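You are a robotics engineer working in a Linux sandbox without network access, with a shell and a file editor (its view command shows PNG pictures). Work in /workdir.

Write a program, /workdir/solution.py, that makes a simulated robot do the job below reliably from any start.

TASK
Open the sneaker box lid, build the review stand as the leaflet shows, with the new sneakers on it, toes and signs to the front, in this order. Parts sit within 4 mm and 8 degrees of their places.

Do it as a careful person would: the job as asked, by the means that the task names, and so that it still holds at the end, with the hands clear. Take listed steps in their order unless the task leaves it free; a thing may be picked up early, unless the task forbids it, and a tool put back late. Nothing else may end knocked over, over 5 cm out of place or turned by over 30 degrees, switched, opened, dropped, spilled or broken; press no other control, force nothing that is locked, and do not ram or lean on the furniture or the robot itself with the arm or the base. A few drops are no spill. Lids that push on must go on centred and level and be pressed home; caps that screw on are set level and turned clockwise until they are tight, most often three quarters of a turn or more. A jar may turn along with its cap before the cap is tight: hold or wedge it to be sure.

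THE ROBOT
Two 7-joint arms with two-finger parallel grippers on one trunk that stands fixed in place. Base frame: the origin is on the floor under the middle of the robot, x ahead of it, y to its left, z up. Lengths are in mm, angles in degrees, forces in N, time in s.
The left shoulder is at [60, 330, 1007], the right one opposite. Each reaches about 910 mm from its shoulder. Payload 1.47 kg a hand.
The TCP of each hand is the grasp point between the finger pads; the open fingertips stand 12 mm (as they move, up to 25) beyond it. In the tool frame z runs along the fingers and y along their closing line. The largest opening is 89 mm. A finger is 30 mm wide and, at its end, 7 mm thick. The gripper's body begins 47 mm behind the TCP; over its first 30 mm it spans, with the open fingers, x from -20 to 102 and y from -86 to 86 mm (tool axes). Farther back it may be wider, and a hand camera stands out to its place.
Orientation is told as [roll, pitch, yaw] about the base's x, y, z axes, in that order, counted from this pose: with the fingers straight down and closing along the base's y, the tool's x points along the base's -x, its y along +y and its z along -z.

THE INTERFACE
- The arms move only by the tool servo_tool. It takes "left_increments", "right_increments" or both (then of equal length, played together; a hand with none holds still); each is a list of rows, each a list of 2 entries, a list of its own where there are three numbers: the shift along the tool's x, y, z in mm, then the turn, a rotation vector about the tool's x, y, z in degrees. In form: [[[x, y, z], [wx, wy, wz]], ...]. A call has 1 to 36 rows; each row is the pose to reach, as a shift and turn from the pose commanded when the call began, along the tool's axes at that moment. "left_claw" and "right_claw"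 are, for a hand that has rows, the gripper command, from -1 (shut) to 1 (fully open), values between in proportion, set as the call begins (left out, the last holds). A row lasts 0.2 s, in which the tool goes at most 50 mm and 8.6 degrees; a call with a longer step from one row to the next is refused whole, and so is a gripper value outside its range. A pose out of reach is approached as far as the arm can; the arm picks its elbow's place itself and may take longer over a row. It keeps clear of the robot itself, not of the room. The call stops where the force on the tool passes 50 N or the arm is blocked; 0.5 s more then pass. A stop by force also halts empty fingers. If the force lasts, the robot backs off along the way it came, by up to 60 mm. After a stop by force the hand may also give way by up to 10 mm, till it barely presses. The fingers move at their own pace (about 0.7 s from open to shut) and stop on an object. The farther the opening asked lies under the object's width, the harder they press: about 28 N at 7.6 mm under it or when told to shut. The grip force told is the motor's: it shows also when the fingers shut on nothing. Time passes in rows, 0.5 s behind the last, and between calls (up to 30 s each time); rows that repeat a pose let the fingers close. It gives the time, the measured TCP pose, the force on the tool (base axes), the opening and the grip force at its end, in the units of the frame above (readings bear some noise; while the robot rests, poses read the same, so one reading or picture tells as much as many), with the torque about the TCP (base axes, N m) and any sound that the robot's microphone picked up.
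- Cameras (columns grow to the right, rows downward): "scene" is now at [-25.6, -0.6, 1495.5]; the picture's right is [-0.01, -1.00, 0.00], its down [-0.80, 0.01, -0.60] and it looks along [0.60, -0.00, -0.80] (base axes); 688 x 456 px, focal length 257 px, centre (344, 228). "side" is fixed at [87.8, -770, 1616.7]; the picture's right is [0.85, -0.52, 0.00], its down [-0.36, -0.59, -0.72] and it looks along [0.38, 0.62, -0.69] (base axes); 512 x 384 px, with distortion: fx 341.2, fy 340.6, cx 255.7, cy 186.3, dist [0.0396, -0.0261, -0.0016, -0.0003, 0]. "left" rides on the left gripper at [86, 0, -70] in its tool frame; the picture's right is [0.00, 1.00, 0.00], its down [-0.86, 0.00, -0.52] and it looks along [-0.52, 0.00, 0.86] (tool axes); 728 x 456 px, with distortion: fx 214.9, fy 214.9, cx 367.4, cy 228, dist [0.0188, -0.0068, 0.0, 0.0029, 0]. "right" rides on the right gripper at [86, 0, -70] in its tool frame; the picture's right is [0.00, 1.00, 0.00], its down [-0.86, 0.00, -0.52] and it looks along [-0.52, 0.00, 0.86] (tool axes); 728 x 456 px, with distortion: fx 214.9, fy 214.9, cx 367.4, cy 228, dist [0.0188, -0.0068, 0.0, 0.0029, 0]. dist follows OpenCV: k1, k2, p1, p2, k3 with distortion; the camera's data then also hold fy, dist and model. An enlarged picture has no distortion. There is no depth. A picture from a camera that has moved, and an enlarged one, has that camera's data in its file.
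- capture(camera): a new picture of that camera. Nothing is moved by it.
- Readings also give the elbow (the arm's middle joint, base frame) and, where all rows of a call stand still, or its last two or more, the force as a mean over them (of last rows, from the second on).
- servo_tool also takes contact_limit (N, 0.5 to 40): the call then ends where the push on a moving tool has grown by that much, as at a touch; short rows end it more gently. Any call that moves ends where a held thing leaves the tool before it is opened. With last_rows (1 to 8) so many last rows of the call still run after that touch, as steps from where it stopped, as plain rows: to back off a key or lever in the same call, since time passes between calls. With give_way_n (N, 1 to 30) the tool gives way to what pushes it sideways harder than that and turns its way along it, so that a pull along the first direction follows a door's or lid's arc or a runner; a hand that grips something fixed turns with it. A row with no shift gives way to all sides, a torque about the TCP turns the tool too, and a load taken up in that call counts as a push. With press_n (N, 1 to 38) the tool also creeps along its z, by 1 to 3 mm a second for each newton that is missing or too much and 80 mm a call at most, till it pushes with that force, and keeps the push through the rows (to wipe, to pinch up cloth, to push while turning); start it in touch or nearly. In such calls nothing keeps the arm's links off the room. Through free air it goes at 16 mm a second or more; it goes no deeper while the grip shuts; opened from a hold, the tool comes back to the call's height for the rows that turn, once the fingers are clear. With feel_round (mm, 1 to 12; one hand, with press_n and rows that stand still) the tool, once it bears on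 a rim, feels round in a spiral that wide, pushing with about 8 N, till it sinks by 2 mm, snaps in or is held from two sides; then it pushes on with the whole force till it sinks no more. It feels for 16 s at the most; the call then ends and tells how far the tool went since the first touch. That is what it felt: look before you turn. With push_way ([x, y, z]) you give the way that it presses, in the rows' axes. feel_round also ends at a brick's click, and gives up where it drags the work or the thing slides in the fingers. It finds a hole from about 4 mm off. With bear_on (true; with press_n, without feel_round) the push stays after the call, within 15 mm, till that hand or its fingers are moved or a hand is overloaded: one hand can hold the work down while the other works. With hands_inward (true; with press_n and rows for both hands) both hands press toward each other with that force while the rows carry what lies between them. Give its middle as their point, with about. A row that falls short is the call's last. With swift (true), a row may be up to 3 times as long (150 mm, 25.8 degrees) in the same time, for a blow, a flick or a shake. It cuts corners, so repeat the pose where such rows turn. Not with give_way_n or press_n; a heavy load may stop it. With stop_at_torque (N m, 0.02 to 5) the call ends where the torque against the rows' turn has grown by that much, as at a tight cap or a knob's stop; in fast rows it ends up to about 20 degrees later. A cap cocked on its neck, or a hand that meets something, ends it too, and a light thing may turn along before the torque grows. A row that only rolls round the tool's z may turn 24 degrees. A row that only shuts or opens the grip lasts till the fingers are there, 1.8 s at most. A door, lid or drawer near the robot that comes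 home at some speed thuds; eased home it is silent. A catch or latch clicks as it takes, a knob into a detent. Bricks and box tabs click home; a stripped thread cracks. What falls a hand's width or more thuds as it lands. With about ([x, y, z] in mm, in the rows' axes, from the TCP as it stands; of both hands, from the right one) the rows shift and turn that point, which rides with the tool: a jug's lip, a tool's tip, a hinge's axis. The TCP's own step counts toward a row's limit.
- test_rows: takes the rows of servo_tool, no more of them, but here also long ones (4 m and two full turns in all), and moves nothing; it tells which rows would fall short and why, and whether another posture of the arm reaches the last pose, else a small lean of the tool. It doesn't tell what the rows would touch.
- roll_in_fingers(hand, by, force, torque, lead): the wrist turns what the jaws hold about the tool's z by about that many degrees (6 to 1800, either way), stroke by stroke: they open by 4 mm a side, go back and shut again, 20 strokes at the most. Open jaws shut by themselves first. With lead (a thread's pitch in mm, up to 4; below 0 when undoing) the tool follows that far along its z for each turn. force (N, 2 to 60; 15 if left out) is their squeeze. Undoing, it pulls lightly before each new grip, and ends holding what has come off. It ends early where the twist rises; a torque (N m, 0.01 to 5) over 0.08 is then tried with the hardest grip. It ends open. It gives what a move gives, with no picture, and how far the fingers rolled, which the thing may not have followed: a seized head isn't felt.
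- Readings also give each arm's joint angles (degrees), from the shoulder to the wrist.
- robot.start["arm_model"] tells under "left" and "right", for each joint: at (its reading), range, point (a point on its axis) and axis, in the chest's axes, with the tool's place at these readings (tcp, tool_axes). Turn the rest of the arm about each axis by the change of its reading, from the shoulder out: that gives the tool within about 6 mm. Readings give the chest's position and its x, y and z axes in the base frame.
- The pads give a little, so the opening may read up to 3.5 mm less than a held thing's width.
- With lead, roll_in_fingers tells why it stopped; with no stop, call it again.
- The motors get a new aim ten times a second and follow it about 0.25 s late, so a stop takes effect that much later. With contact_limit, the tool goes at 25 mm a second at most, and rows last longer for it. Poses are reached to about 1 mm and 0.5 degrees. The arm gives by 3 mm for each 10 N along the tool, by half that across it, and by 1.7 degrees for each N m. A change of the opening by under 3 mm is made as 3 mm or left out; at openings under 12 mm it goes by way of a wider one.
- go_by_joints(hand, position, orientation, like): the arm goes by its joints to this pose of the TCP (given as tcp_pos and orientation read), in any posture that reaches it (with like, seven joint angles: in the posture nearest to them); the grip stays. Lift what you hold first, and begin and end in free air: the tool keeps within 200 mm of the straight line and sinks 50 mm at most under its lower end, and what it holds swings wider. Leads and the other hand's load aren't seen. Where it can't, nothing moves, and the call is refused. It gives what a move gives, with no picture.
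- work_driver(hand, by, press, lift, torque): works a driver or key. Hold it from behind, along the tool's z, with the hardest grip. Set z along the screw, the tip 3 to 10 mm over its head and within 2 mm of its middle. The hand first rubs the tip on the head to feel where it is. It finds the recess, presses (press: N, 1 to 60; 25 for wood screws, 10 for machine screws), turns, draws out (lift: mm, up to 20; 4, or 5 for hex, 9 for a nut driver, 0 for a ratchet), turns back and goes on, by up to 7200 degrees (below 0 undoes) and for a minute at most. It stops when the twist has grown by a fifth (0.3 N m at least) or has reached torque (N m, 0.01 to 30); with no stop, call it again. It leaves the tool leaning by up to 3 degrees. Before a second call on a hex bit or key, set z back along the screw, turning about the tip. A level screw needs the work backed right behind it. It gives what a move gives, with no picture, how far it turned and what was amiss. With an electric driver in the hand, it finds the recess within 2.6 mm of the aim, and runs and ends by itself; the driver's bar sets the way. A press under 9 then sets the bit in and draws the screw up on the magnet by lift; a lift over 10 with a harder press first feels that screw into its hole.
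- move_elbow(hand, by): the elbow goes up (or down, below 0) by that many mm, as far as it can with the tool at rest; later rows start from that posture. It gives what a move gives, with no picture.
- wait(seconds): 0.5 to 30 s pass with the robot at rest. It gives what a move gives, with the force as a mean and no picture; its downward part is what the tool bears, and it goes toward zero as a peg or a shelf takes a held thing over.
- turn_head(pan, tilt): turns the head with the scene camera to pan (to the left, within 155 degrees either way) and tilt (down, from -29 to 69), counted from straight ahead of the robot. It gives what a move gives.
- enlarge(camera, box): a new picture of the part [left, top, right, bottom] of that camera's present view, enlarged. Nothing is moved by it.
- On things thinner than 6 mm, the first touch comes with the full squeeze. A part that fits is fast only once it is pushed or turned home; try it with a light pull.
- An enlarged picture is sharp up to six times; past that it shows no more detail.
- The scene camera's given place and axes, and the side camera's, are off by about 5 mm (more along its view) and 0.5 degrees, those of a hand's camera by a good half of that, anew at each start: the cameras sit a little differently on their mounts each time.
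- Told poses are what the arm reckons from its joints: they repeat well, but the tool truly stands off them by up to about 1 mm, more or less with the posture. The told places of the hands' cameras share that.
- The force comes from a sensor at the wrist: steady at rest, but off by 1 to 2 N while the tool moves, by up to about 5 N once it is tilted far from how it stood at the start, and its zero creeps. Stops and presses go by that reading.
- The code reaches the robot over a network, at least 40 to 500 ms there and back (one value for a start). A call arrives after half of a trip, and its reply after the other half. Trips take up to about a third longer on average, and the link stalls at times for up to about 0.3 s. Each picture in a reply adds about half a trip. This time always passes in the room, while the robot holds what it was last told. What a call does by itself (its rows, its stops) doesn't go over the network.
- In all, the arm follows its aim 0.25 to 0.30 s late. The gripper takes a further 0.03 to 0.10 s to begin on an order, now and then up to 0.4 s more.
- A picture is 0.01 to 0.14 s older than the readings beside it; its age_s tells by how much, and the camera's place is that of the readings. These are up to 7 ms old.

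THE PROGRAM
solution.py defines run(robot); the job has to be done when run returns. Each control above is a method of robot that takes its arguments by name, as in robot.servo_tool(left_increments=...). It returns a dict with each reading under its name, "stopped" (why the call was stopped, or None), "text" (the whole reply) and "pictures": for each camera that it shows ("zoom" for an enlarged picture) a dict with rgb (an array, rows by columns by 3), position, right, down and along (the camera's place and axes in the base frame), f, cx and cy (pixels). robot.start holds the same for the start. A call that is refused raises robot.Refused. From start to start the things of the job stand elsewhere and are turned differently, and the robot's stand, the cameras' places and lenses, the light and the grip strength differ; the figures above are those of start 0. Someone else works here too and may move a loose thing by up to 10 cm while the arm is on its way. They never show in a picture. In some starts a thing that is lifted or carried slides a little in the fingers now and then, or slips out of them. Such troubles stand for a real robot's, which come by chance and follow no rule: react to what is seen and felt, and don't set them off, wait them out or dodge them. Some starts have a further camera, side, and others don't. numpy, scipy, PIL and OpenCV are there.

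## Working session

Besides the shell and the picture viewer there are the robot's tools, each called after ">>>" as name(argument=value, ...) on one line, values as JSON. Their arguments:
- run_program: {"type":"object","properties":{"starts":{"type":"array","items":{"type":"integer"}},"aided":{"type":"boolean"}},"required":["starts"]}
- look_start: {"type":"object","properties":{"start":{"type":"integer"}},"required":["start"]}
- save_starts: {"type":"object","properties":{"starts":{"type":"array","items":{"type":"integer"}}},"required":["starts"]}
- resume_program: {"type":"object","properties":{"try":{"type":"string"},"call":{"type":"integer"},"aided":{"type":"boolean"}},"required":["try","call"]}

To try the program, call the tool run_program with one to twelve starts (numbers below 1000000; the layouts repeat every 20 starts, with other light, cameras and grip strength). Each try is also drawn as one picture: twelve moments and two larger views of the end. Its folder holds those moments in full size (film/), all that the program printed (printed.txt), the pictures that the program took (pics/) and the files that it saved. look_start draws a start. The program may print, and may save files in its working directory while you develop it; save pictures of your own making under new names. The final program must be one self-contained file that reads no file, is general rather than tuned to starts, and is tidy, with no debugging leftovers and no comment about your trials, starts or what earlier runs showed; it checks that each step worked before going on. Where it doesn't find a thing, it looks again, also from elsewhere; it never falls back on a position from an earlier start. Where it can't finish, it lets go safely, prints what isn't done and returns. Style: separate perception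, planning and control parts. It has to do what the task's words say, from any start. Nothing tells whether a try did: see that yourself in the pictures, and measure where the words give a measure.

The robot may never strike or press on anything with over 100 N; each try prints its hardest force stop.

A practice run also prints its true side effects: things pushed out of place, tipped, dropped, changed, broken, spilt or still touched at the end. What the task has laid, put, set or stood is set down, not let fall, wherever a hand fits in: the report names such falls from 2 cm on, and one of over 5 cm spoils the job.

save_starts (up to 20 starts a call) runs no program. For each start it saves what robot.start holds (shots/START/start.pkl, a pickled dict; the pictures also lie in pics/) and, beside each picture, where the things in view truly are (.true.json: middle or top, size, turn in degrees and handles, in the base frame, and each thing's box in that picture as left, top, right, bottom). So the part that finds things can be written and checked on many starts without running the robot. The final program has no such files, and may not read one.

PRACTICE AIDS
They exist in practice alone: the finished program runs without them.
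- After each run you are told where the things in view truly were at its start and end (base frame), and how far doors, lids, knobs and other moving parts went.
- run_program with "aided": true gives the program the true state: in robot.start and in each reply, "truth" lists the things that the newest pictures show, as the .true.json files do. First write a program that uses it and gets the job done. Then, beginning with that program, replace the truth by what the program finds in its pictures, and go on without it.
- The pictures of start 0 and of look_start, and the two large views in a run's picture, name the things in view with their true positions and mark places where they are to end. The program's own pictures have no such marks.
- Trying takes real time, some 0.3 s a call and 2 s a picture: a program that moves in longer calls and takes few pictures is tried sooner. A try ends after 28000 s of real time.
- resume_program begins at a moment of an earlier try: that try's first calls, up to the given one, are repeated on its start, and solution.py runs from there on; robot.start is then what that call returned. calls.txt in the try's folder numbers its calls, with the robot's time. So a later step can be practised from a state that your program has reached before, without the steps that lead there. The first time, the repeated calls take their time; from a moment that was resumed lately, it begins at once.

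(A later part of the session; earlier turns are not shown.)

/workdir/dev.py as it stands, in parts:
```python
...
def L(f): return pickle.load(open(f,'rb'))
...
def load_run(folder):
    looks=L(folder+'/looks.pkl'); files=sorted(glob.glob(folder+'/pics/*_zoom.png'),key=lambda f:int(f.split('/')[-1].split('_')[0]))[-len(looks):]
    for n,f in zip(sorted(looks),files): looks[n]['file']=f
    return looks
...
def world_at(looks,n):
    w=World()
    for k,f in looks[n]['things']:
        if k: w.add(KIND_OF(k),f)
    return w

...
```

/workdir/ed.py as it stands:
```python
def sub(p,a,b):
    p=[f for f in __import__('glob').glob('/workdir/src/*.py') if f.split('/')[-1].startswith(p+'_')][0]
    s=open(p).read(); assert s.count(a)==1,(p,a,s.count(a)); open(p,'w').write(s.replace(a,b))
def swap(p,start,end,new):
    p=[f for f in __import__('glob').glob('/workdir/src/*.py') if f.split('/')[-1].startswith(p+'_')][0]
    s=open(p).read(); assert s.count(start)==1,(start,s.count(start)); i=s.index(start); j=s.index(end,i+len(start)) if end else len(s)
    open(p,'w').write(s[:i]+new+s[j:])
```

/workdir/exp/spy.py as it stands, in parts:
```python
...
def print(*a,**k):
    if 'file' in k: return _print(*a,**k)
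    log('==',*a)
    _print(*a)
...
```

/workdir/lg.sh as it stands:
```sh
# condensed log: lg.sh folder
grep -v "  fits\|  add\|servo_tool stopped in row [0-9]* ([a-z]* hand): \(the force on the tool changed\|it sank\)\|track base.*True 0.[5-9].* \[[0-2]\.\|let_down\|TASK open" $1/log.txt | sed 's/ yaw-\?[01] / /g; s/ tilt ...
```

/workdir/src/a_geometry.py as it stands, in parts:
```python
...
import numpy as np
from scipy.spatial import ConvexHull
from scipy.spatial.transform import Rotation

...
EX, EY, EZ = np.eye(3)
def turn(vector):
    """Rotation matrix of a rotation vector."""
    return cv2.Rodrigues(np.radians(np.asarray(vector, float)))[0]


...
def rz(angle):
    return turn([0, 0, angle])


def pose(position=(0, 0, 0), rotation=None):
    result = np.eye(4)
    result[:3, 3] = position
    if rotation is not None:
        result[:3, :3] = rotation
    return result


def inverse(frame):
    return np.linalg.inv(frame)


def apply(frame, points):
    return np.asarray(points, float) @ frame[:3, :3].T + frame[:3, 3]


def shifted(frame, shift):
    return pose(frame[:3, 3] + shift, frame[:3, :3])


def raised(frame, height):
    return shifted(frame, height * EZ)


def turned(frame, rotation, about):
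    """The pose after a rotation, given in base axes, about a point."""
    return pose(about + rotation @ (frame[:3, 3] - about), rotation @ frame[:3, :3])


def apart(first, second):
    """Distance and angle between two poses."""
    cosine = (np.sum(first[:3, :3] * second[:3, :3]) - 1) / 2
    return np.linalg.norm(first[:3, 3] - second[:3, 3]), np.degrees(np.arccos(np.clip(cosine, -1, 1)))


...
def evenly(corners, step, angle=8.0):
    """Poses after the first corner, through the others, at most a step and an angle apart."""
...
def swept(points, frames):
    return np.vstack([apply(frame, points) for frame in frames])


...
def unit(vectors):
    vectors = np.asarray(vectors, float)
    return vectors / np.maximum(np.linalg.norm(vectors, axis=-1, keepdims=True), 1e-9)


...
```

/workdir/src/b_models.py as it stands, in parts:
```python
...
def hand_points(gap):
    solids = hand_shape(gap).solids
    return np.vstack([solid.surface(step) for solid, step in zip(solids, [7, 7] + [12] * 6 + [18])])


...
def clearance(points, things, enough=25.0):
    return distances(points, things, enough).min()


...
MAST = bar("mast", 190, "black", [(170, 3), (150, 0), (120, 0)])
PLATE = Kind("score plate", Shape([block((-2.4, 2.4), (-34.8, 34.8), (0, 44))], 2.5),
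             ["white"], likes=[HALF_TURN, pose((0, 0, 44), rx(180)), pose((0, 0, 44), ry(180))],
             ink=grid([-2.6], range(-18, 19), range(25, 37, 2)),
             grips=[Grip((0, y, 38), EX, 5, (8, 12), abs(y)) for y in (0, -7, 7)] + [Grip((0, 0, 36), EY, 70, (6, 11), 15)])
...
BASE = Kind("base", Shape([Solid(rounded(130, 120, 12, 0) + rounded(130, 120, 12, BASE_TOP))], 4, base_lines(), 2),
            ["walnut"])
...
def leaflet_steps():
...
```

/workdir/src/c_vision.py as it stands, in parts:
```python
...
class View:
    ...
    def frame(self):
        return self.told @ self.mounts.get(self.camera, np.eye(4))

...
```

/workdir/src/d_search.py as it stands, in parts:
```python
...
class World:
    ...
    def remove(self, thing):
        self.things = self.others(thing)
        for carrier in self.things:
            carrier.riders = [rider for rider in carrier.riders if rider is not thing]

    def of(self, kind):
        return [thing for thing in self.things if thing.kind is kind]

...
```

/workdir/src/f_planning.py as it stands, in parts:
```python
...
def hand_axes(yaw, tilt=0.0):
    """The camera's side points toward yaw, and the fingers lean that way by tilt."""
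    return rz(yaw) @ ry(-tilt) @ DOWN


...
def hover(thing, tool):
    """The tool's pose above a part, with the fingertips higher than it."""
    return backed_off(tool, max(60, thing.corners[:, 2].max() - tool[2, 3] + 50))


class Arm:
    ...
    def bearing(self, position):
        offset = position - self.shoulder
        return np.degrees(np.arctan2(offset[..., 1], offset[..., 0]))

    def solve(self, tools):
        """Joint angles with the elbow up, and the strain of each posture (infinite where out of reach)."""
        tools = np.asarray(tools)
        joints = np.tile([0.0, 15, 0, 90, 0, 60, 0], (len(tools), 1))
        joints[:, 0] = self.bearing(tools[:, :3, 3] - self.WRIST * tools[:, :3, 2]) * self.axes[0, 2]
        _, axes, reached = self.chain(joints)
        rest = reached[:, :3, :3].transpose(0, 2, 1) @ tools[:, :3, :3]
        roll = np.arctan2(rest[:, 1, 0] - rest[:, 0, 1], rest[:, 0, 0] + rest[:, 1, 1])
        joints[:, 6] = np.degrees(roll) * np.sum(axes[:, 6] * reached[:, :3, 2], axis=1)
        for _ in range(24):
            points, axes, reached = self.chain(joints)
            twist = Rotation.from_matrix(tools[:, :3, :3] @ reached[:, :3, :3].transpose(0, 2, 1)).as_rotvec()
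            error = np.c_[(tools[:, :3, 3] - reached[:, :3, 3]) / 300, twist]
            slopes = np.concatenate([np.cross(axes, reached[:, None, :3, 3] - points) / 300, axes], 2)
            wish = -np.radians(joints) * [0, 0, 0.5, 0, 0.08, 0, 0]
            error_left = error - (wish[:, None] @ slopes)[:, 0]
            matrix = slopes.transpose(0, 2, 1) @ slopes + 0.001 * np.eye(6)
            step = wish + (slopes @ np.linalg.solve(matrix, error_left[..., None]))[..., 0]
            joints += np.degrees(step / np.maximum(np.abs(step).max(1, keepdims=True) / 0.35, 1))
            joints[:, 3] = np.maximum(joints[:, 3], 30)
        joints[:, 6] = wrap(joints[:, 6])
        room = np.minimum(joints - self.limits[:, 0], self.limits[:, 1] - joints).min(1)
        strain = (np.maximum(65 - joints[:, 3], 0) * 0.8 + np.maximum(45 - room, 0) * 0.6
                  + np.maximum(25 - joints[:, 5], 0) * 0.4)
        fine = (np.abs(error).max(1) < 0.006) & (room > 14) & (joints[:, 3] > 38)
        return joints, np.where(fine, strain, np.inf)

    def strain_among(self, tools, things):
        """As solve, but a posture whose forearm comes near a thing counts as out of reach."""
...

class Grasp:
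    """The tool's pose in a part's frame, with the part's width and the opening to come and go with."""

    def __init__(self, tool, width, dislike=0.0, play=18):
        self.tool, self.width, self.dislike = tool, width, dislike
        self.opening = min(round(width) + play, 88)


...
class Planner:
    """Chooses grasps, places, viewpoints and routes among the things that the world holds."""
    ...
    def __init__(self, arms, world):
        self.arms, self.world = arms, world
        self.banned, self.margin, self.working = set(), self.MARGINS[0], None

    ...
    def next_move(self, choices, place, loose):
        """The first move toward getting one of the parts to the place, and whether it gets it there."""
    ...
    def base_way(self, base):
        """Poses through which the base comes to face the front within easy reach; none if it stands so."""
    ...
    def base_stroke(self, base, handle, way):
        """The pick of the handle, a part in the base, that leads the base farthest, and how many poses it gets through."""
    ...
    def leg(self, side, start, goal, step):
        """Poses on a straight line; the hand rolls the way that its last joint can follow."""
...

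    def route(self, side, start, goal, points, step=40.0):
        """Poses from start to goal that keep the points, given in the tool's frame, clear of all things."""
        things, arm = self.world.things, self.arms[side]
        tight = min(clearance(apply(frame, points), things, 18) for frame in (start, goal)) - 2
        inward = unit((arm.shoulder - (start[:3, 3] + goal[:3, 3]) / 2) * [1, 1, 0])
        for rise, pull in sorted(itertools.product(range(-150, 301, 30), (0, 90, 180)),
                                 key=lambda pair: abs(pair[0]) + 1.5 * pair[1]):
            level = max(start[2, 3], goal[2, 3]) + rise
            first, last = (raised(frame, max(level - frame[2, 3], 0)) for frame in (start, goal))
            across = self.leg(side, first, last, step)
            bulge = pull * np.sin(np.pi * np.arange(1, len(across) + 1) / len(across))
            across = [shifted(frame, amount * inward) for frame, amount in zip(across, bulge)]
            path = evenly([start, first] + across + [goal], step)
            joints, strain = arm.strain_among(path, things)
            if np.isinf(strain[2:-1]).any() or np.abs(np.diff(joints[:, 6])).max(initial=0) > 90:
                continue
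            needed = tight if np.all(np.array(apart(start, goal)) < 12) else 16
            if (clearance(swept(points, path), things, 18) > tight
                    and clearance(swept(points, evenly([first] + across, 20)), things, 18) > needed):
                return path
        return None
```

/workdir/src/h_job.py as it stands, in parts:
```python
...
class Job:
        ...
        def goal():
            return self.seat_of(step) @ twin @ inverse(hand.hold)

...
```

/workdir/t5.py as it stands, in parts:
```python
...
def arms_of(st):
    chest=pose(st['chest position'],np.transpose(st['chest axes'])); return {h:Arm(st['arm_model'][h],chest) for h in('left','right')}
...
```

```bash
cd /workdir && sh lg.sh runs/024_start1 | head -120
```

```text
    4 #1     go_by_joints None  
    7 #2     go_by_joints None  
   28 #16   track base [16] True 0.29 n410 [89.1  0.2] ERR[-74.9  54.4  -0. ]
   28 #16 calibrated right 0.79 [ 0.4  1.9 -0.3] [-0.3  0.   0.1] ERR[ 0.5  0.5 -0. ]
   40 #24   track box [5] True 0.16 n391 [20.9 21.1] 
   40 #24   track leaflet [5] True 0.66 n138 [13.6  0.4] 
  177 #52   track base [52] True 0.49 n336 [76.2  0.9] ERR[76.6  0.3 -0. ]
  177 #52 calibrated left 0.83 [-1.9  1.  -2.5] [-0.1  0.   0.1] ERR[-0.7 -0.3 -0. ]
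  187 #60   track box [56, 59, 60] True 0.14 n823 [58.3 16.2] 
  195 #64   track box [64] False 0.18 n56 [57.3  0.3] 
  224 #76   track open box [71, 75, 76] True 0.66 n894 [1.4 0.7] 
  224 #76 MOVE ('score plate', 'right', 33, 'direct', 'tilt 15>15 w5 at [ 699.7 -334.2  738. ] margin 2.5')
  237 #82   track score plate [82] True 0.79 n75 [2.8 5.5] ERR[-0.   0.1 -0. ]
  243 #85   pinch 4.9 [ 0.2 -0.1 -0.1] [ -12.   48.    9.   81.   10.   54. -103.]
  251 #91   hold [90, 91] 0.82 n134 [ 2.  -0.2 -2.3] [-0.  -0.6 -0.2] was ERR[ 0.1 -0.5  0.3] now ERR[-0.1 -0.5  2. ]
  257 #94     down  [ 0.6  0.7 19.5] [-0.4 -0.3  0.2]
  258 #95     down  [ 0.3  0.1 19. ] [-0.3 -0.3  0.4]
  262 #96     down feel [-0.5 -0.3  2. ] [-0.3  0.1  0.6]
  265 #100   seated score plate [99, 100] True 0.85/0.86 n164 [-0.  -0.1 -0. ] [-0.1 -0.3  0.1] ERR[-0.4  1.2 -0. ] [0.23, 0.0, 0.0, 0.0]
  265 #100 == placed score plate
  265 #100 TASK face_front
  275 #107   pinch 4.9 [-0.5  0.1 -0.5] [ 34.  46.  10.  84. -10.  51. -43.]
  289 #117   track base [113, 116, 117] True 0.27 n1446 [82.3  0.8] ERR[41.8 -0.7  2.6]
  289 #117 MOVE ('short post', 'left', 29, 'direct', 'tilt 30>30 w16 at [ 519.8 -318.9  741. ] margin 2.5')
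  300 #121     go_by_joints None  
  308 #125   track short post [125] True 0.85 n55 [1.  1.9] ERR[-1.1  0.1 -0. ]
  314 #129   pinch 15.9 [-0.3 -0.3  0.5] [ 43.  64.  17.  65. -15.  24.  -7.]
  323 #136   hold [135, 136] 0.76 n80 [ 4.4 -0.  -3.7] [0.1 0.  0. ] was ERR[-0.4 -0.4 -0.3] now ERR[-0.4 -1.3  5.1]
  330 #139     down  [-0.4 -0.1  1.7] [ 0.2 -0.4  1.3]
  333 #143   seated rear short post [142, 143] True 0.78/0.79 n125 [ 0.1 -0.1  0. ] [ 0.9  0.6 -0.1] ERR[-0.   0.1  4. ] 
  333 #143 == placed rear short post
  333 #143 MOVE ('short post', 'right', 68, 'direct', 'tilt 45>45 w16 at [ 888.2 -126.9  735. ] margin 2.5')
  342 #147     go_by_joints None  
  347 #150   track short post [150] True 0.81 n44 [2.1 0.3] ERR[-0.6  0.1 -0. ]
  354 #154   pinch 15.9 [-0.7  0.3  0. ] [ 14.  73.  -2.  55. -17.   8.  21.]
  362 #160   hold [159, 160] 0.82 n64 [ 0.2 -0.3  1.9] [0.1 0.6 0. ] was ERR[-1.2 -0.3  0.2] now ERR[-0.6  0.5 -0.8]
  368 #162     down  [ 1.2  0.7 -2. ] [2.2 2.2 1.6]
  371 #166   seated front short post [165, 166] True 0.56/0.64 n112 [ 0.9  2.6 -2.3] [ 2.9 -2.8 90.2] ERR[-1.4  1.1  0.1] tilt 4.0/0 
  380 #173   seated front short post [169, 172, 173] True 0.67/0.74 n210 [-2.8  2.6 -1.5] [ 5.7  0.1 90.4] ERR[-0.4  2.2 -1.2] tilt 4.9/2 
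  380 #173 == trying to place the front short post: it is not seen to sit right
  380 #173 MOVE ('short post', 'left', 14, 'direct', 'tilt 5>1 w16 at [569.6 153.2 747.8] margin 2.5')
  393 #179   track short post [179] True 0.85 n79 [1.  2.8] ERR[-0.7  1.2 -1.2] yaw-2 tilt 4.9/2
  398 #182   pinch 16.7 [ 0.2 -0.1  0.6] [  6.  32.  16. 106. -14.  48.  28.]
  406 #188   hold [187, 188] 0.79 n84 [0.7 0.2 0.6] [-0.   2.2 -0. ] was ERR[ 0.1  0.9 -0.7] yaw2 tilt 1.0/3 now ERR[ 0.9 -0.  -0.3] tilt 2.2/1
  412 #190     down  [-0.   0.2 -1.7] [-1.1  0.3  3.4]
  415 #194   seated front short post [193, 194] True 0.82/0.83 n153 [-0.2  0.  -0. ] [-0.5 -0.4  0.2] ERR[-1.  -1.4  0.4] tilt 1.1/2 
  415 #194 == placed front short post
  415 #194 MOVE ('long post', 'right', 14, 'direct', 'tilt 15>16 w16 at [ 763.  -188.7  761. ] margin 2.5')
  424 #198     go_by_joints None  
  430 #202   track long post [202] True 0.78 n94 [1.5 0.8] ERR[-0.2 -0.2 -0. ]
  435 #205   pinch 15.9 [ 0.1 -0.6 -0.4] [  3.  50.  13.  76. -19.  40.  23.]
  441 #211   hold [210, 211] 0.58 n130 [ 6.2  0.5 -4.6] [-0.4  4.1 -0.1] was ERR[-0.2 -0.  -0.4] now ERR[ 7.  -0.9  5.9] tilt 4.7/1
  446 #214     down  [ 0.4 -0.4 20.2] [-0.1  0.3  0.6]
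  448 #215     down  [ 0.2 -0.1 20.2] [-0.1  0.1  0.9]
  464 #216     down feel [ 6.8  0.  15.5] [-1.   0.2  0.8]
  466 #217     down  [ 7.5  0.1 15.5] [-0.2  0.1  0. ]
  469 #222   hold [221, 222] 0.63 n134 [ 2.3  0.2 -3.3] [-0.2  5.9 -0. ] was ERR[ 1.3  0.6 -0.7] now ERR[ 5.9 -0.8  1.8] tilt 6.6/4
  473 #224     down  [ 0.2  0.3 21.9] [0.2 0.4 0.5]
  475 #225     down  [-0.4 -0.1 22. ] [-0.2  0.4  1.2]
  492 #226     down feel [ 5.1 -2.2 18.4] [0.6 2.9 7.4]
  494 #227     down  [ 6.5 -2.6 17.5] [0.  0.  0.9]
  495 #228     down  [ 6.8 -2.4 17.3] [0.  0.2 0.3]
  498 #233   hold [232, 233] 0.60 n148 [-4.7  0.2  6.3] [ -0.3 -10.7  -0.1] was ERR[ 0.8  1.1 -0.2] now ERR[-2.3 -1.1 -4.2] tilt 10.0/1
  501 #237   hold [236, 237] 0.69 n121 [ 3.2  0.3 -5.1] [ -0.  -10.5  -0.1] was ERR[ 2.1  0.1 -0.9] now ERR[ 2.5 -2.3  1.4] tilt 9.8/12
  501 #237 == trying to place the rear long post: it does not go in
  501 #237 TASK free
  505 #242   hold [241, 242] 0.52 n86 [ 2.3 -0.3 -0.8] [ 0.1  1.9 -0.1] was ERR[ 1.8 -2.1  2.4] tilt 0.1/2 now ERR[ 4.4 -1.7  4.4] tilt 2.0/2
  510 #245     down  [ 1.   0.4 21.7] [ 0.  -0.1  0.5]
  512 #246     down  [ 1.   0.7 21.7] [0.3 0.  0.7]
  529 #247     down feel [-5.5  1.9 20.7] [-1.6 -3.5 10.4]
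  531 #248     down  [-4.7  1.7 19.8] [-0.2 -0.3  1. ]
  532 #249     down  [-4.1  1.2 19.9] [ 0.7 -0.2  1.2]
  534 #250 == trying to set down the long post: it does not come to stand
  534 #250 TASK free
  535 #254   hold [253, 254] 0.77 n97 [ 1.9 -0.6  0.2] [0.3 2.3 0. ] was ERR[ 1.5 -1.5  2.2] tilt 0.3/2 now ERR[ 4.4 -0.8  3.2] tilt 2.4/2
  540 #256     down  [ 1.   0.4 20.4] [0.1 0.2 0.9]
  541 #257     down  [ 0.7  0.4 20.2] [-0.1  0.   1.6]
  558 #258     down feel [-3.5  2.7 18.3] [-1.1 -3.6  8.6]
  560 #259     down  [-3.1  2.6 18. ] [-0.2 -0.1  1.3]
  562 #260 == trying to set down the long post: it does not come to stand
  562 #260 TASK free
  563 #264   hold [263, 264] 0.72 n110 [-4.8 -0.4  1.9] [ 0.   7.8 -0. ] was ERR[ 1.1 -1.2  2.1] tilt 0.3/2 now ERR[ 0.7 -0.7  0.1] tilt 7.5/2
  568 #266     down  [ 0.4  0.2 15.1] [0.  0.2 1. ]
  569 #267     down  [-0.   0.2 15. ] [ 0.  -0.1  0.9]
  580 #268     down feel [-7.3 -4.  -5.3] [-0.2  0.2  1.1]
  583 #270 MOVE ('long post', 'right', 7, 'direct', 'tilt 13>16 w16 at [ 755.  -143.6  755.5] margin 2.5')
  586 #273   track long post [273] True 0.53 n85 [31.8 26.5] ERR[14.8 15.  -2.5] tilt 27.7/22
  586 #273 MOVE ('long post', 'right', 8, 'direct', 'tilt 15>16 w16 at [ 763.3 -238.6  761. ] margin 2.5')
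  589 #276   track long post [276] True 0.86 n95 [1.6 0.8] ERR[-0.4  0.  -0. ]
  594 #279   pinch 15.9 [ 0.3 -0.1  0.3] [  3.  49.   6.  80. -12.  36.  15.]
  601 #285   hold [284, 285] 0.45 n127 [ 0. -0. -0.] [0.  0.1 0. ] was ERR[-0.1 -0.   0.3] now ERR[-0.   0.   0.4]
  607 #288     down  [ 0.5  1.3 12.8] [0.1 0.5 0.5]
  608 #289     down  [ 0.4  1.3 12.7] [-0.3  0.7  1.3]
  612 #295   hold [294, 295] 0.56 n129 [ 0.8 -0.3 -0.9] [ 0.2 -0.3  0. ] was ERR[0.3 0.1 0.1] now ERR[0.7 0.4 1.1]
  617 #297     down  [-0.   1.6 13.7] [0.3 1.9 1.1]
  619 #298     down  [ 0.2  1.4 14. ] [0.  2.3 1.2]
  623 #299     down feel [-2.   1.8 -1.8] [0.  0.1 0.8]
  627 #303   seated rear long post [302, 303] True 0.53/0.65 n215 [-0.4  1.   0.6] [-0.5  1.4  8.9] ERR[ 0.8 -1.1  4. ] yaw9 
  639 #312   seated rear long post [307, 311, 312] True 0.49/0.55 n374 [ 0.3 -0.1  0. ] [-0.6  1.   0.5] ERR[ 0.2 -1.6  3.4] 
  639 #312 == placed rear long post
  639 #312 MOVE ('long post', 'right', 13, 'direct', 'tilt 20>30 w16 at [ 761.8 -128.   757.5] margin 2.5')
  644 #316   track long post [316] False 0.27 n44 [3.8 8.5] ERR[14.  14.8 -2.5] yaw9 tilt 27.7/22
  644 #316 TASK find_lost
  655 #324   track long post [319, 323, 324] True 0.26 n439 [116.6 114.1] ERR[ 51.7  35.2 -43. ] yaw16 tilt 90.0/0
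  655 #324 MOVE ('title sign', 'right', 0, 'stage [ 535.4 -300.   716. ]', 'tilt 0>0 w8 at [ 700.4 -173.8  749.5] margin 2.5')
  667 #328   track title sign [328] True 0.83 n207 [3.4 8. ] ERR[ 0.2 -0.1  0.4]
  673 #331   pinch 8.1 [ 0.  -0.5 -0.1] [ -0.  51.  20.  76. -18.  56. -75.]
  678 #336   hold [335, 336] 0.64 n286 [ 0.9  0.1 -3.2] [ 0.1 -0.2 -0.1] was ERR[ 0.3 -0.1 -0.1] now ERR[0.4 0.7 3.1]
  682 #338     down  [ 0.4 -0.1  2.9] [0.  0.1 0.6]
  686 #340 MOVE ('long post', 'right', 57, 'direct', 'tilt 30>61 w16 at [ 739.9 -147.   724. ] margin 2.5')
  691 #344   track long post [344] True 0.72 n59 [8.6 5.4] ERR[  0.3  -0.3 -15. ] tilt 90.0/69
  691 #344 MOVE ('long post', 'right', 59, 'direct', 'tilt 30>61 w16 at [ 736.3 -143.3  724. ] margin 2.5')
  693 #347   track long post [347] True 0.67 n57 [3.4 2.1] ERR[ -0.2   1.4 -15. ] yaw2 tilt 90.0/69
  698 #350   pinch 15.9 [-0.2  0.7  0.2] [ 28.  46. -12. 103.  -9.   4.  28.]
  708 #355   track base [354] False 0.41 n208 [5.8 0.5] ERR[-3.6  2.3  2.6]
  718 #362   track base [358, 361, 362] True 0.31 n1175 [116.1   0.7] ERR[-115.9    1.     2.6]
  730 #367   track base [366] True 0.43 n208 [5.1 0.5] ERR[-4.2  2.6  2.6]
  730 #367   hold [366, 367] 0.74 n65 [-2.8  0.3 -7.7] [-0.1 18.9  0.1] was ERR[14.5  0.9  0.2]60 now ERR[ 0.5  0.4 -0.2] tilt 18.2/160
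  733 #371   track base [370] True 0.53 n175 [12.5  0.8] ERR[-16.5   5.2   2.6] yaw2
  733 #371   hold [370, 371] 0.45 n121 [-0.1 -0.   0. ] [ 0.  0. -0.] was ERR[ 0.3  0.3 -0.2]79 now ERR[ 0.3  0.3 -0.1]79
```

```bash
cd /workdir && cat > t35.py <<'E'
from dev import *
from t5 import arms_of
def explain(P,side,start,goal,points,step=40):
    things,arm=P.world.things,P.arms[side]
    def who(pts): 
        c=[(round(clearance(pts,[t],30),1),t.kind.name) for t in things]; return min(c)
    print('start',who(apply(start,points)),'goal',who(apply(goal,points)))
    inward = unit((arm.shoulder - (start[:3, 3] + goal[:3, 3]) / 2) * [1, 1, 0])
    for rise,pull in itertools.product(range(0,301,60),(0,90)):
        level = max(start[2, 3], goal[2, 3]) + rise
        first, last = (raised(frame, max(level - frame[2, 3], 0)) for frame in (start, goal))
        across = P.leg(side, first, last, step)
        bulge = pull * np.sin(np.pi * np.arange(1, len(across) + 1) / len(across))
        across = [shifted(frame, amount * inward) for frame, amount in zip(across, bulge)]
        path = evenly([start, first] + across + [goal], step)
        joints, strain = arm.strain_among(path, things)
        print(rise,pull,'inf',np.flatnonzero(np.isinf(strain)),'/',len(path),'dj7',np.abs(np.diff(joints[:,6])).max().round(),who(swept(points,path)),who(swept(points,evenly([first]+across,20))))
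if __name__=='__main__':
  for run,s,n in (('024_start6',6,342),('024_start14',14,482)):
    looks=load_run('runs/'+run); W=world_at(looks,n); P=Planner(arms_of(L(f'shots/{s}/start.pkl')),W); st=leaflet_steps()[-2]; b=W.of(BASE)[0]; m=W.of(MAST)[0]; P.working='right'
    mv,_=P.next_move([m],b.frame@st.seat,[m]); W.remove(m); print(mv.cost)
    pts=np.vstack([hand_points(16),apply(inverse(mv.grasp.tool),MAST.skin)])
    explain(P,mv.side,raised(m.frame@mv.grasp.tool,45),raised(mv.place@mv.grasp.tool,42),pts)
  looks=load_run('runs/024_start10'); n=max(k for k in looks if k<=97); W=world_at(looks,n); P=Planner(arms_of(L('shots/10/start.pkl')),W); b=W.of(BASE)[0]; pl=W.of(PLATE)[0]; b.riders=[pl]; P.working='right'
  way=P.base_way(b); pick,c=P.base_stroke(b,pl,way); print(pick.side,c,len(way),pick.cost); g=hover(pl,pl.frame@pick.grasp.tool); print(g, P.arms[pick.side].solve([g]))
  explain(P,pick.side,pose((400,400,1120),hand_axes(0)),g,np.vstack([hand_points(89),hand_points(23)]))
E
python3 t35.py
```

```text
18.45381347365897
start (np.float64(27.0), 'rack') goal (np.float64(13.9), 'heel rest')
0 0 inf [] / 12 dj7 4.0 (np.float64(-15.5), 'left sneaker') (np.float64(-18.3), 'left sneaker')
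0 90 inf [] / 17 dj7 4.0 (np.float64(-30.8), 'left sneaker') (np.float64(-30.2), 'left sneaker')
60 0 inf [] / 15 dj7 4.0 (np.float64(-16.0), 'left sneaker') (np.float64(-17.8), 'left sneaker')
60 90 inf [] / 20 dj7 4.0 (np.float64(-31.4), 'left sneaker') (np.float64(-30.6), 'left sneaker')
120 0 inf [] / 18 dj7 5.0 (np.float64(-8.3), 'left sneaker') (np.float64(-12.6), 'left sneaker')
120 90 inf [] / 23 dj7 4.0 (np.float64(-19.8), 'left sneaker') (np.float64(-20.0), 'left sneaker')
180 0 inf [14 15 16] / 21 dj7 6.0 (np.float64(13.9), 'heel rest') (np.float64(30.0), 'base')
180 90 inf [19 20 21] / 26 dj7 6.0 (np.float64(13.9), 'heel rest') (np.float64(30.0), 'base')
240 0 inf [ 5  6  7  8  9 10 11 12 13 14 15 16 17 18 19] / 24 dj7 11.0 (np.float64(13.9), 'heel rest') (np.float64(30.0), 'base')
240 90 inf [ 5  6 19 20 21 22 23 24] / 29 dj7 11.0 (np.float64(13.9), 'heel rest') (np.float64(30.0), 'base')
300 0 inf [ 5  6  7  8  9 10 11 12 13 14 15 16 17 18 19 20 21 22] / 27 dj7 347.0 (np.float64(13.9), 'heel rest') (np.float64(30.0), 'base')
300 90 inf [ 5  6  7  8  9 17 18 19 20 21 22 23 24 25 26 27] / 32 dj7 286.0 (np.float64(13.9), 'heel rest') (np.float64(30.0), 'base')
9.349294135688318
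start (np.float64(26.7), 'rack') goal (np.float64(13.7), 'heel rest')
0 0 inf [] / 13 dj7 7.0 (np.float64(-8.2), 'left sneaker') (np.float64(-8.2), 'left sneaker')
0 90 inf [] / 13 dj7 8.0 (np.float64(-30.8), 'left sneaker') (np.float64(-30.8), 'left sneaker')
60 0 inf [] / 16 dj7 7.0 (np.float64(-7.6), 'left sneaker') (np.float64(-7.6), 'left sneaker')
60 90 inf [] / 16 dj7 8.0 (np.float64(-30.5), 'left sneaker') (np.float64(-30.5), 'left sneaker')
120 0 inf [15] / 19 dj7 7.0 (np.float64(0.2), 'left sneaker') (np.float64(0.2), 'left sneaker')
120 90 inf [15] / 19 dj7 7.0 (np.float64(-14.5), 'left sneaker') (np.float64(-14.8), 'left sneaker')
180 0 inf [ 4 11 12 13 14 15 16 17] / 22 dj7 6.0 (np.float64(13.7), 'heel rest') (np.float64(30.0), 'base')
180 90 inf [ 4 15 16 17] / 22 dj7 7.0 (np.float64(13.7), 'heel rest') (np.float64(30.0), 'base')
240 0 inf [ 5  6  7  8  9 10 11 12 13 14 15 16 17 18 19 20 21] / 25 dj7 128.0 (np.float64(13.7), 'heel rest') (np.float64(30.0), 'base')
240 90 inf [ 5  6  7 16 17 18 19 20 21] / 25 dj7 128.0 (np.float64(13.7), 'heel rest') (np.float64(30.0), 'base')
300 0 inf [ 4  5  6  7  8  9 10 11 12 13 14 15 16 17 18 19 20 21 22 23] / 28 dj7 103.0 (np.float64(13.7), 'heel rest') (np.float64(30.0), 'base')
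300 90 inf [ 4  5  6  7  8  9 10 11 14 15 16 17 18 19 20 21 22 23] / 28 dj7 119.0 (np.float64(13.7), 'heel rest') (np.float64(30.0), 'base')
left 101 101 31.376827205162442
[[  0.05  -1.     0.01 716.81]
 [ -0.96  -0.05  -0.26  12.59]
 [  0.26  -0.    -0.97 832.73]
 [  0.     0.     0.     1.  ]] (array([[ 20.93,  58.78,   2.04,  52.1 ,  13.41,  63.3 , -70.62]]), array([10.32]))
start (np.float64(30.0), 'base') goal (np.float64(30.0), 'base')
0 0 inf [10 11 12 13 14 15 16 17] / 21 dj7 100.0 (np.float64(30.0), 'base') (np.float64(30.0), 'base')
0 90 inf [16 17 18 19 20 21 22 23] / 27 dj7 93.0 (np.float64(30.0), 'base') (np.float64(30.0), 'base')
60 0 inf [11 12 13 14 15 16 17 18 19 20] / 24 dj7 107.0 (np.float64(30.0), 'base') (np.float64(30.0), 'base')
60 90 inf [16 17 18 19 20 21 22 23 24 25 26] / 30 dj7 90.0 (np.float64(30.0), 'base') (np.float64(30.0), 'base')
120 0 inf [10 11 12 13 14 15 16 17 18 19 20 21 22 23] / 27 dj7 110.0 (np.float64(30.0), 'base') (np.float64(30.0), 'base')
120 90 inf [15 16 17 18 19 20 21 22 23 24 25 26 27 28 29] / 33 dj7 115.0 (np.float64(30.0), 'base') (np.float64(30.0), 'base')
180 0 inf [ 9 10 11 12 13 14 15 16 17 18 19 20 21 22 23 24 25 26] / 30 dj7 102.0 (np.float64(30.0), 'base') (np.float64(30.0), 'base')
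180 90 inf [13 14 15 16 17 18 19 20 21 22 23 24 25 26 27 28 29 30 31 32] / 36 dj7 113.0 (np.float64(30.0), 'base') (np.float64(30.0), 'base')
240 0 inf [ 5  6  7  8  9 10 11 12 13 14 15 16 17 18 19 20 21 22 23 24 25 26 27 28 29] / 33 dj7 190.0 (np.float64(30.0), 'base') (np.float64(30.0), 'base')
240 90 inf [ 5  6  7  8  9 10 11 12 13 14 15 16 17 18 19 20 21 22 23 24 25 26 27 28 29 30 31 32 33 34 35] / 39 dj7 106.0 (np.float64(30.0), 'base') (np.float64(30.0), 'base')
300 0 inf [ 5  6  7  8  9 10 11 12 13 14 15 16 17 18 19 20 21 22 23 24 25 26 27 28 29 30 31 32] / 36 dj7 278.0 (np.float64(30.0), 'base') (np.float64(30.0), 'base')
300 90 inf [ 5  6  7  8  9 10 11 12 13 14 15 16 17 18 19 20 21 22 23 24 25 26 27 28 29 30 31 32 33 34 35 36 37 38] / 42 dj7 274.0 (np.float64(30.0), 'base') (np.float64(30.0), 'base')
```

```bash
cd /workdir && cat > e4.py <<'E'
from ed import *
sub('a','from scipy.spatial import ConvexHull\n','from scipy.sparse.csgraph import dijkstra\nfrom scipy.spatial import ConvexHull\n')
sub('f','''                  + np.maximum(25 - joints[:, 5], 0) * 0.4)
        fine = (np.abs(error).max(1) < 0.006) & (room > 14) & (joints[:, 3] > 38)
''','''                  + np.maximum(25 - joints[:, 5], 0) * 0.4 + np.maximum(np.abs(joints[:, 4]) - 60, 0) * 0.8)
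        fine = (np.abs(error).max(1) < 0.006) & (room > 14) & (joints[:, 3] > 38) & (np.abs(joints[:, 4]) < 105)
''')
sub('f','''

class Grasp:''','''
    def can_run(self, path, things):
        """Whether the joints get through the poses without a jump; the poses at both ends are taken on trust."""
        joints, strain = self.strain_among(path, things)
        return np.all(strain[1:-1] < np.inf) and np.abs(np.diff(joints[strain < np.inf], axis=0)).max(initial=0) < 45


class Grasp:''')
swap('f','    def route(',None,'''    def route(self, side, start, goal, points):
        """Poses from start to goal that keep the points, given in the tool's frame, clear of all things.

        The hand goes up, across and down where that is free, and else by a detour.
        """
        things, arm = self.world.things, self.arms[side]
        tight = min(clearance(apply(frame, points), things, 18) for frame in (start, goal)) - 2
        needed = tight if np.all(np.array(apart(start, goal)) < 12) else 16
        inward = unit((arm.shoulder - (start[:3, 3] + goal[:3, 3]) / 2) * [1, 1, 0])
        rises = range(-30 * int(abs(start[2, 3] - goal[2, 3]) / 30), 241, 30)
        for rise, pull in sorted(itertools.product(rises, (0, 90)), key=lambda pair: abs(pair[0]) + 1.5 * pair[1]):
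            level = max(start[2, 3], goal[2, 3]) + rise
            first, last = (raised(frame, max(level - frame[2, 3], 0)) for frame in (start, goal))
            across = self.leg(side, first, last, 40)
            bulge = pull * np.sin(np.pi * np.arange(1, len(across) + 1) / len(across))
            across = [shifted(frame, amount * inward) for frame, amount in zip(across, bulge)]
            path = evenly([start, first] + across + [goal], 40)
            if (arm.can_run(path, things) and clearance(swept(points, path), things, 18) > tight
                    and clearance(swept(points, evenly([first] + across, 20)), things, 18) > needed):
                return path
        return self.detour(side, start, goal, points)

    def way_points(self, side, start, goal):
        """Poses within reach: both ends, the columns above them, and random ones about the line between them."""
        arm, line = self.arms[side], [start] * 8 + self.leg(side, start, goal, 20) + [goal] * 8
        frames = [raised(end, height) for end in (start, goal) for height in range(20, 221, 20)]
        for k in self.dice.integers(len(line), size=700):
            frame = shifted(line[k], self.dice.choice((40, 110)) * (self.dice.normal(size=3) + EZ))
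            outward = rz(arm.bearing(frame[:3, 3])) @ -EY * self.dice.choice((0, 0, 12, 25))
            frames.append(turned(frame, turn(outward), frame[:3, 3]))
        strain = arm.strain_among(frames, self.world.things)[1]
        return [start, goal] + [frame for frame, value in zip(frames, strain) if value < 45]

    def detour(self, side, start, goal, points):
        """The shortest free way through a net of way points; its legs are tested only as they come into question."""
        things, arm = self.world.things, self.arms[side]
        frames = np.array(self.way_points(side, start, goal))
        rooms = np.array([clearance(apply(frame, points), things, 20) for frame in frames])
        over_end = np.any([np.all(frames[:, :2, 3] == end[:2, 3], axis=1) for end in (start, goal)], axis=0)
        frames, rooms = frames[over_end | (rooms > 14)], rooms[over_end | (rooms > 14)]
        marks = (frames[:, :3, 3:] + 150 * frames[:, :3, :3]).reshape(-1, 9)
        lengths = np.linalg.norm(marks[:, None] - marks, axis=2) / 3 ** 0.5
        costs = np.where(lengths < 170, lengths * (1 + 0.06 * (20 - np.minimum(rooms[:, None], rooms))) + 20, np.inf)

        @functools.cache
        def free_leg(first, second):
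            leg = self.leg(side, frames[first], frames[second], 16)
            needed = min(rooms[first], rooms[second], 14) - 2
            if arm.can_run([frames[first]] + leg, things) and clearance(swept(points, leg), things, 14) > needed:
                return leg + leg[-1:]
            costs[first, second] = costs[second, first] = np.inf
            return None

        for _ in range(300):
            onward, chain = dijkstra(costs, indices=1, return_predecessors=True)[1], [0]
            while chain[-1] > 1 or len(chain) == 1:
                chain.append(onward[chain[-1]])
            if chain[-1] != 1:
                break
            legs = [free_leg(*pair) for pair in zip(chain, chain[1:])]
            if all(legs):
                return sum(legs, [])
        return None
''')
sub('f','''        self.arms, self.world = arms, world
''','''        self.arms, self.world, self.dice = arms, world, np.random.default_rng(0)
''')
E
python3 e4.py; cat > t36.py <<'E'
from t35 import *
import time
def tryit(P,side,a,b,pts):
    for k in range(3):
        t=time.time(); r=P.route(side,a,b,pts)
        print(r and len(r),round(time.time()-t,1),r and round(clearance(swept(pts,r),P.world.things),1),r and [tuple(f[:3,3].round().astype(int).tolist()) for f,g in zip(r,r[1:]) if f is g])
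for run,s,n in (('024_start6',6,342),('024_start14',14,482)):
    looks=load_run('runs/'+run); W=world_at(looks,n); P=Planner(arms_of(L(f'shots/{s}/start.pkl')),W); st=leaflet_steps()[-2]; b=W.of(BASE)[0]; m=W.of(MAST)[0]; P.working='right'
    mv,_=P.next_move([m],b.frame@st.seat,[m]); W.remove(m); print(mv.cost)
    pts=np.vstack([hand_points(16),apply(inverse(mv.grasp.tool),MAST.skin)])
    tryit(P,mv.side,raised(m.frame@mv.grasp.tool,45),raised(mv.place@mv.grasp.tool,42),pts)
looks=load_run('runs/024_start10'); n=max(k for k in looks if k<=97); W=world_at(looks,n); P=Planner(arms_of(L('shots/10/start.pkl')),W); b=W.of(BASE)[0]; pl=W.of(PLATE)[0]; b.riders=[pl]; P.working='right'
way=P.base_way(b); pick,c=P.base_stroke(b,pl,way); print(pick.side,c,len(way),pick.cost); g=hover(pl,pl.frame@pick.grasp.tool)
tryit(P,pick.side,pose((400,400,1120),hand_axes(0)),g,np.vstack([hand_points(89),hand_points(23)]))
E
python3 t36.py
```

```text
18.45381347365897
38 3.8 12.5 [(642, -201, 976), (662, -47, 976), (647, 57, 988), (654, 86, 958), (654, 86, 938)]
38 4.3 12.7 [(656, -182, 968), (693, -44, 968), (647, 53, 981), (654, 86, 958), (654, 86, 938)]
35 2.5 12.0 [(676, -209, 936), (690, -53, 974), (686, 70, 958), (654, 86, 938)]
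9.349294135688318
26 1.6 13.3 [(748, -271, 910), (737, -216, 921), (773, -121, 922), (710, -113, 923)]
24 2.0 12.0 [(764, -241, 946), (768, -134, 987), (710, -113, 923)]
28 4.3 13.7 [(757, -270, 964), (732, -137, 986), (710, -113, 963), (710, -113, 923)]
left 101 101 31.376827205162442
16 0.4 25.0 []
16 0.4 25.0 []
16 0.4 25.0 []
```

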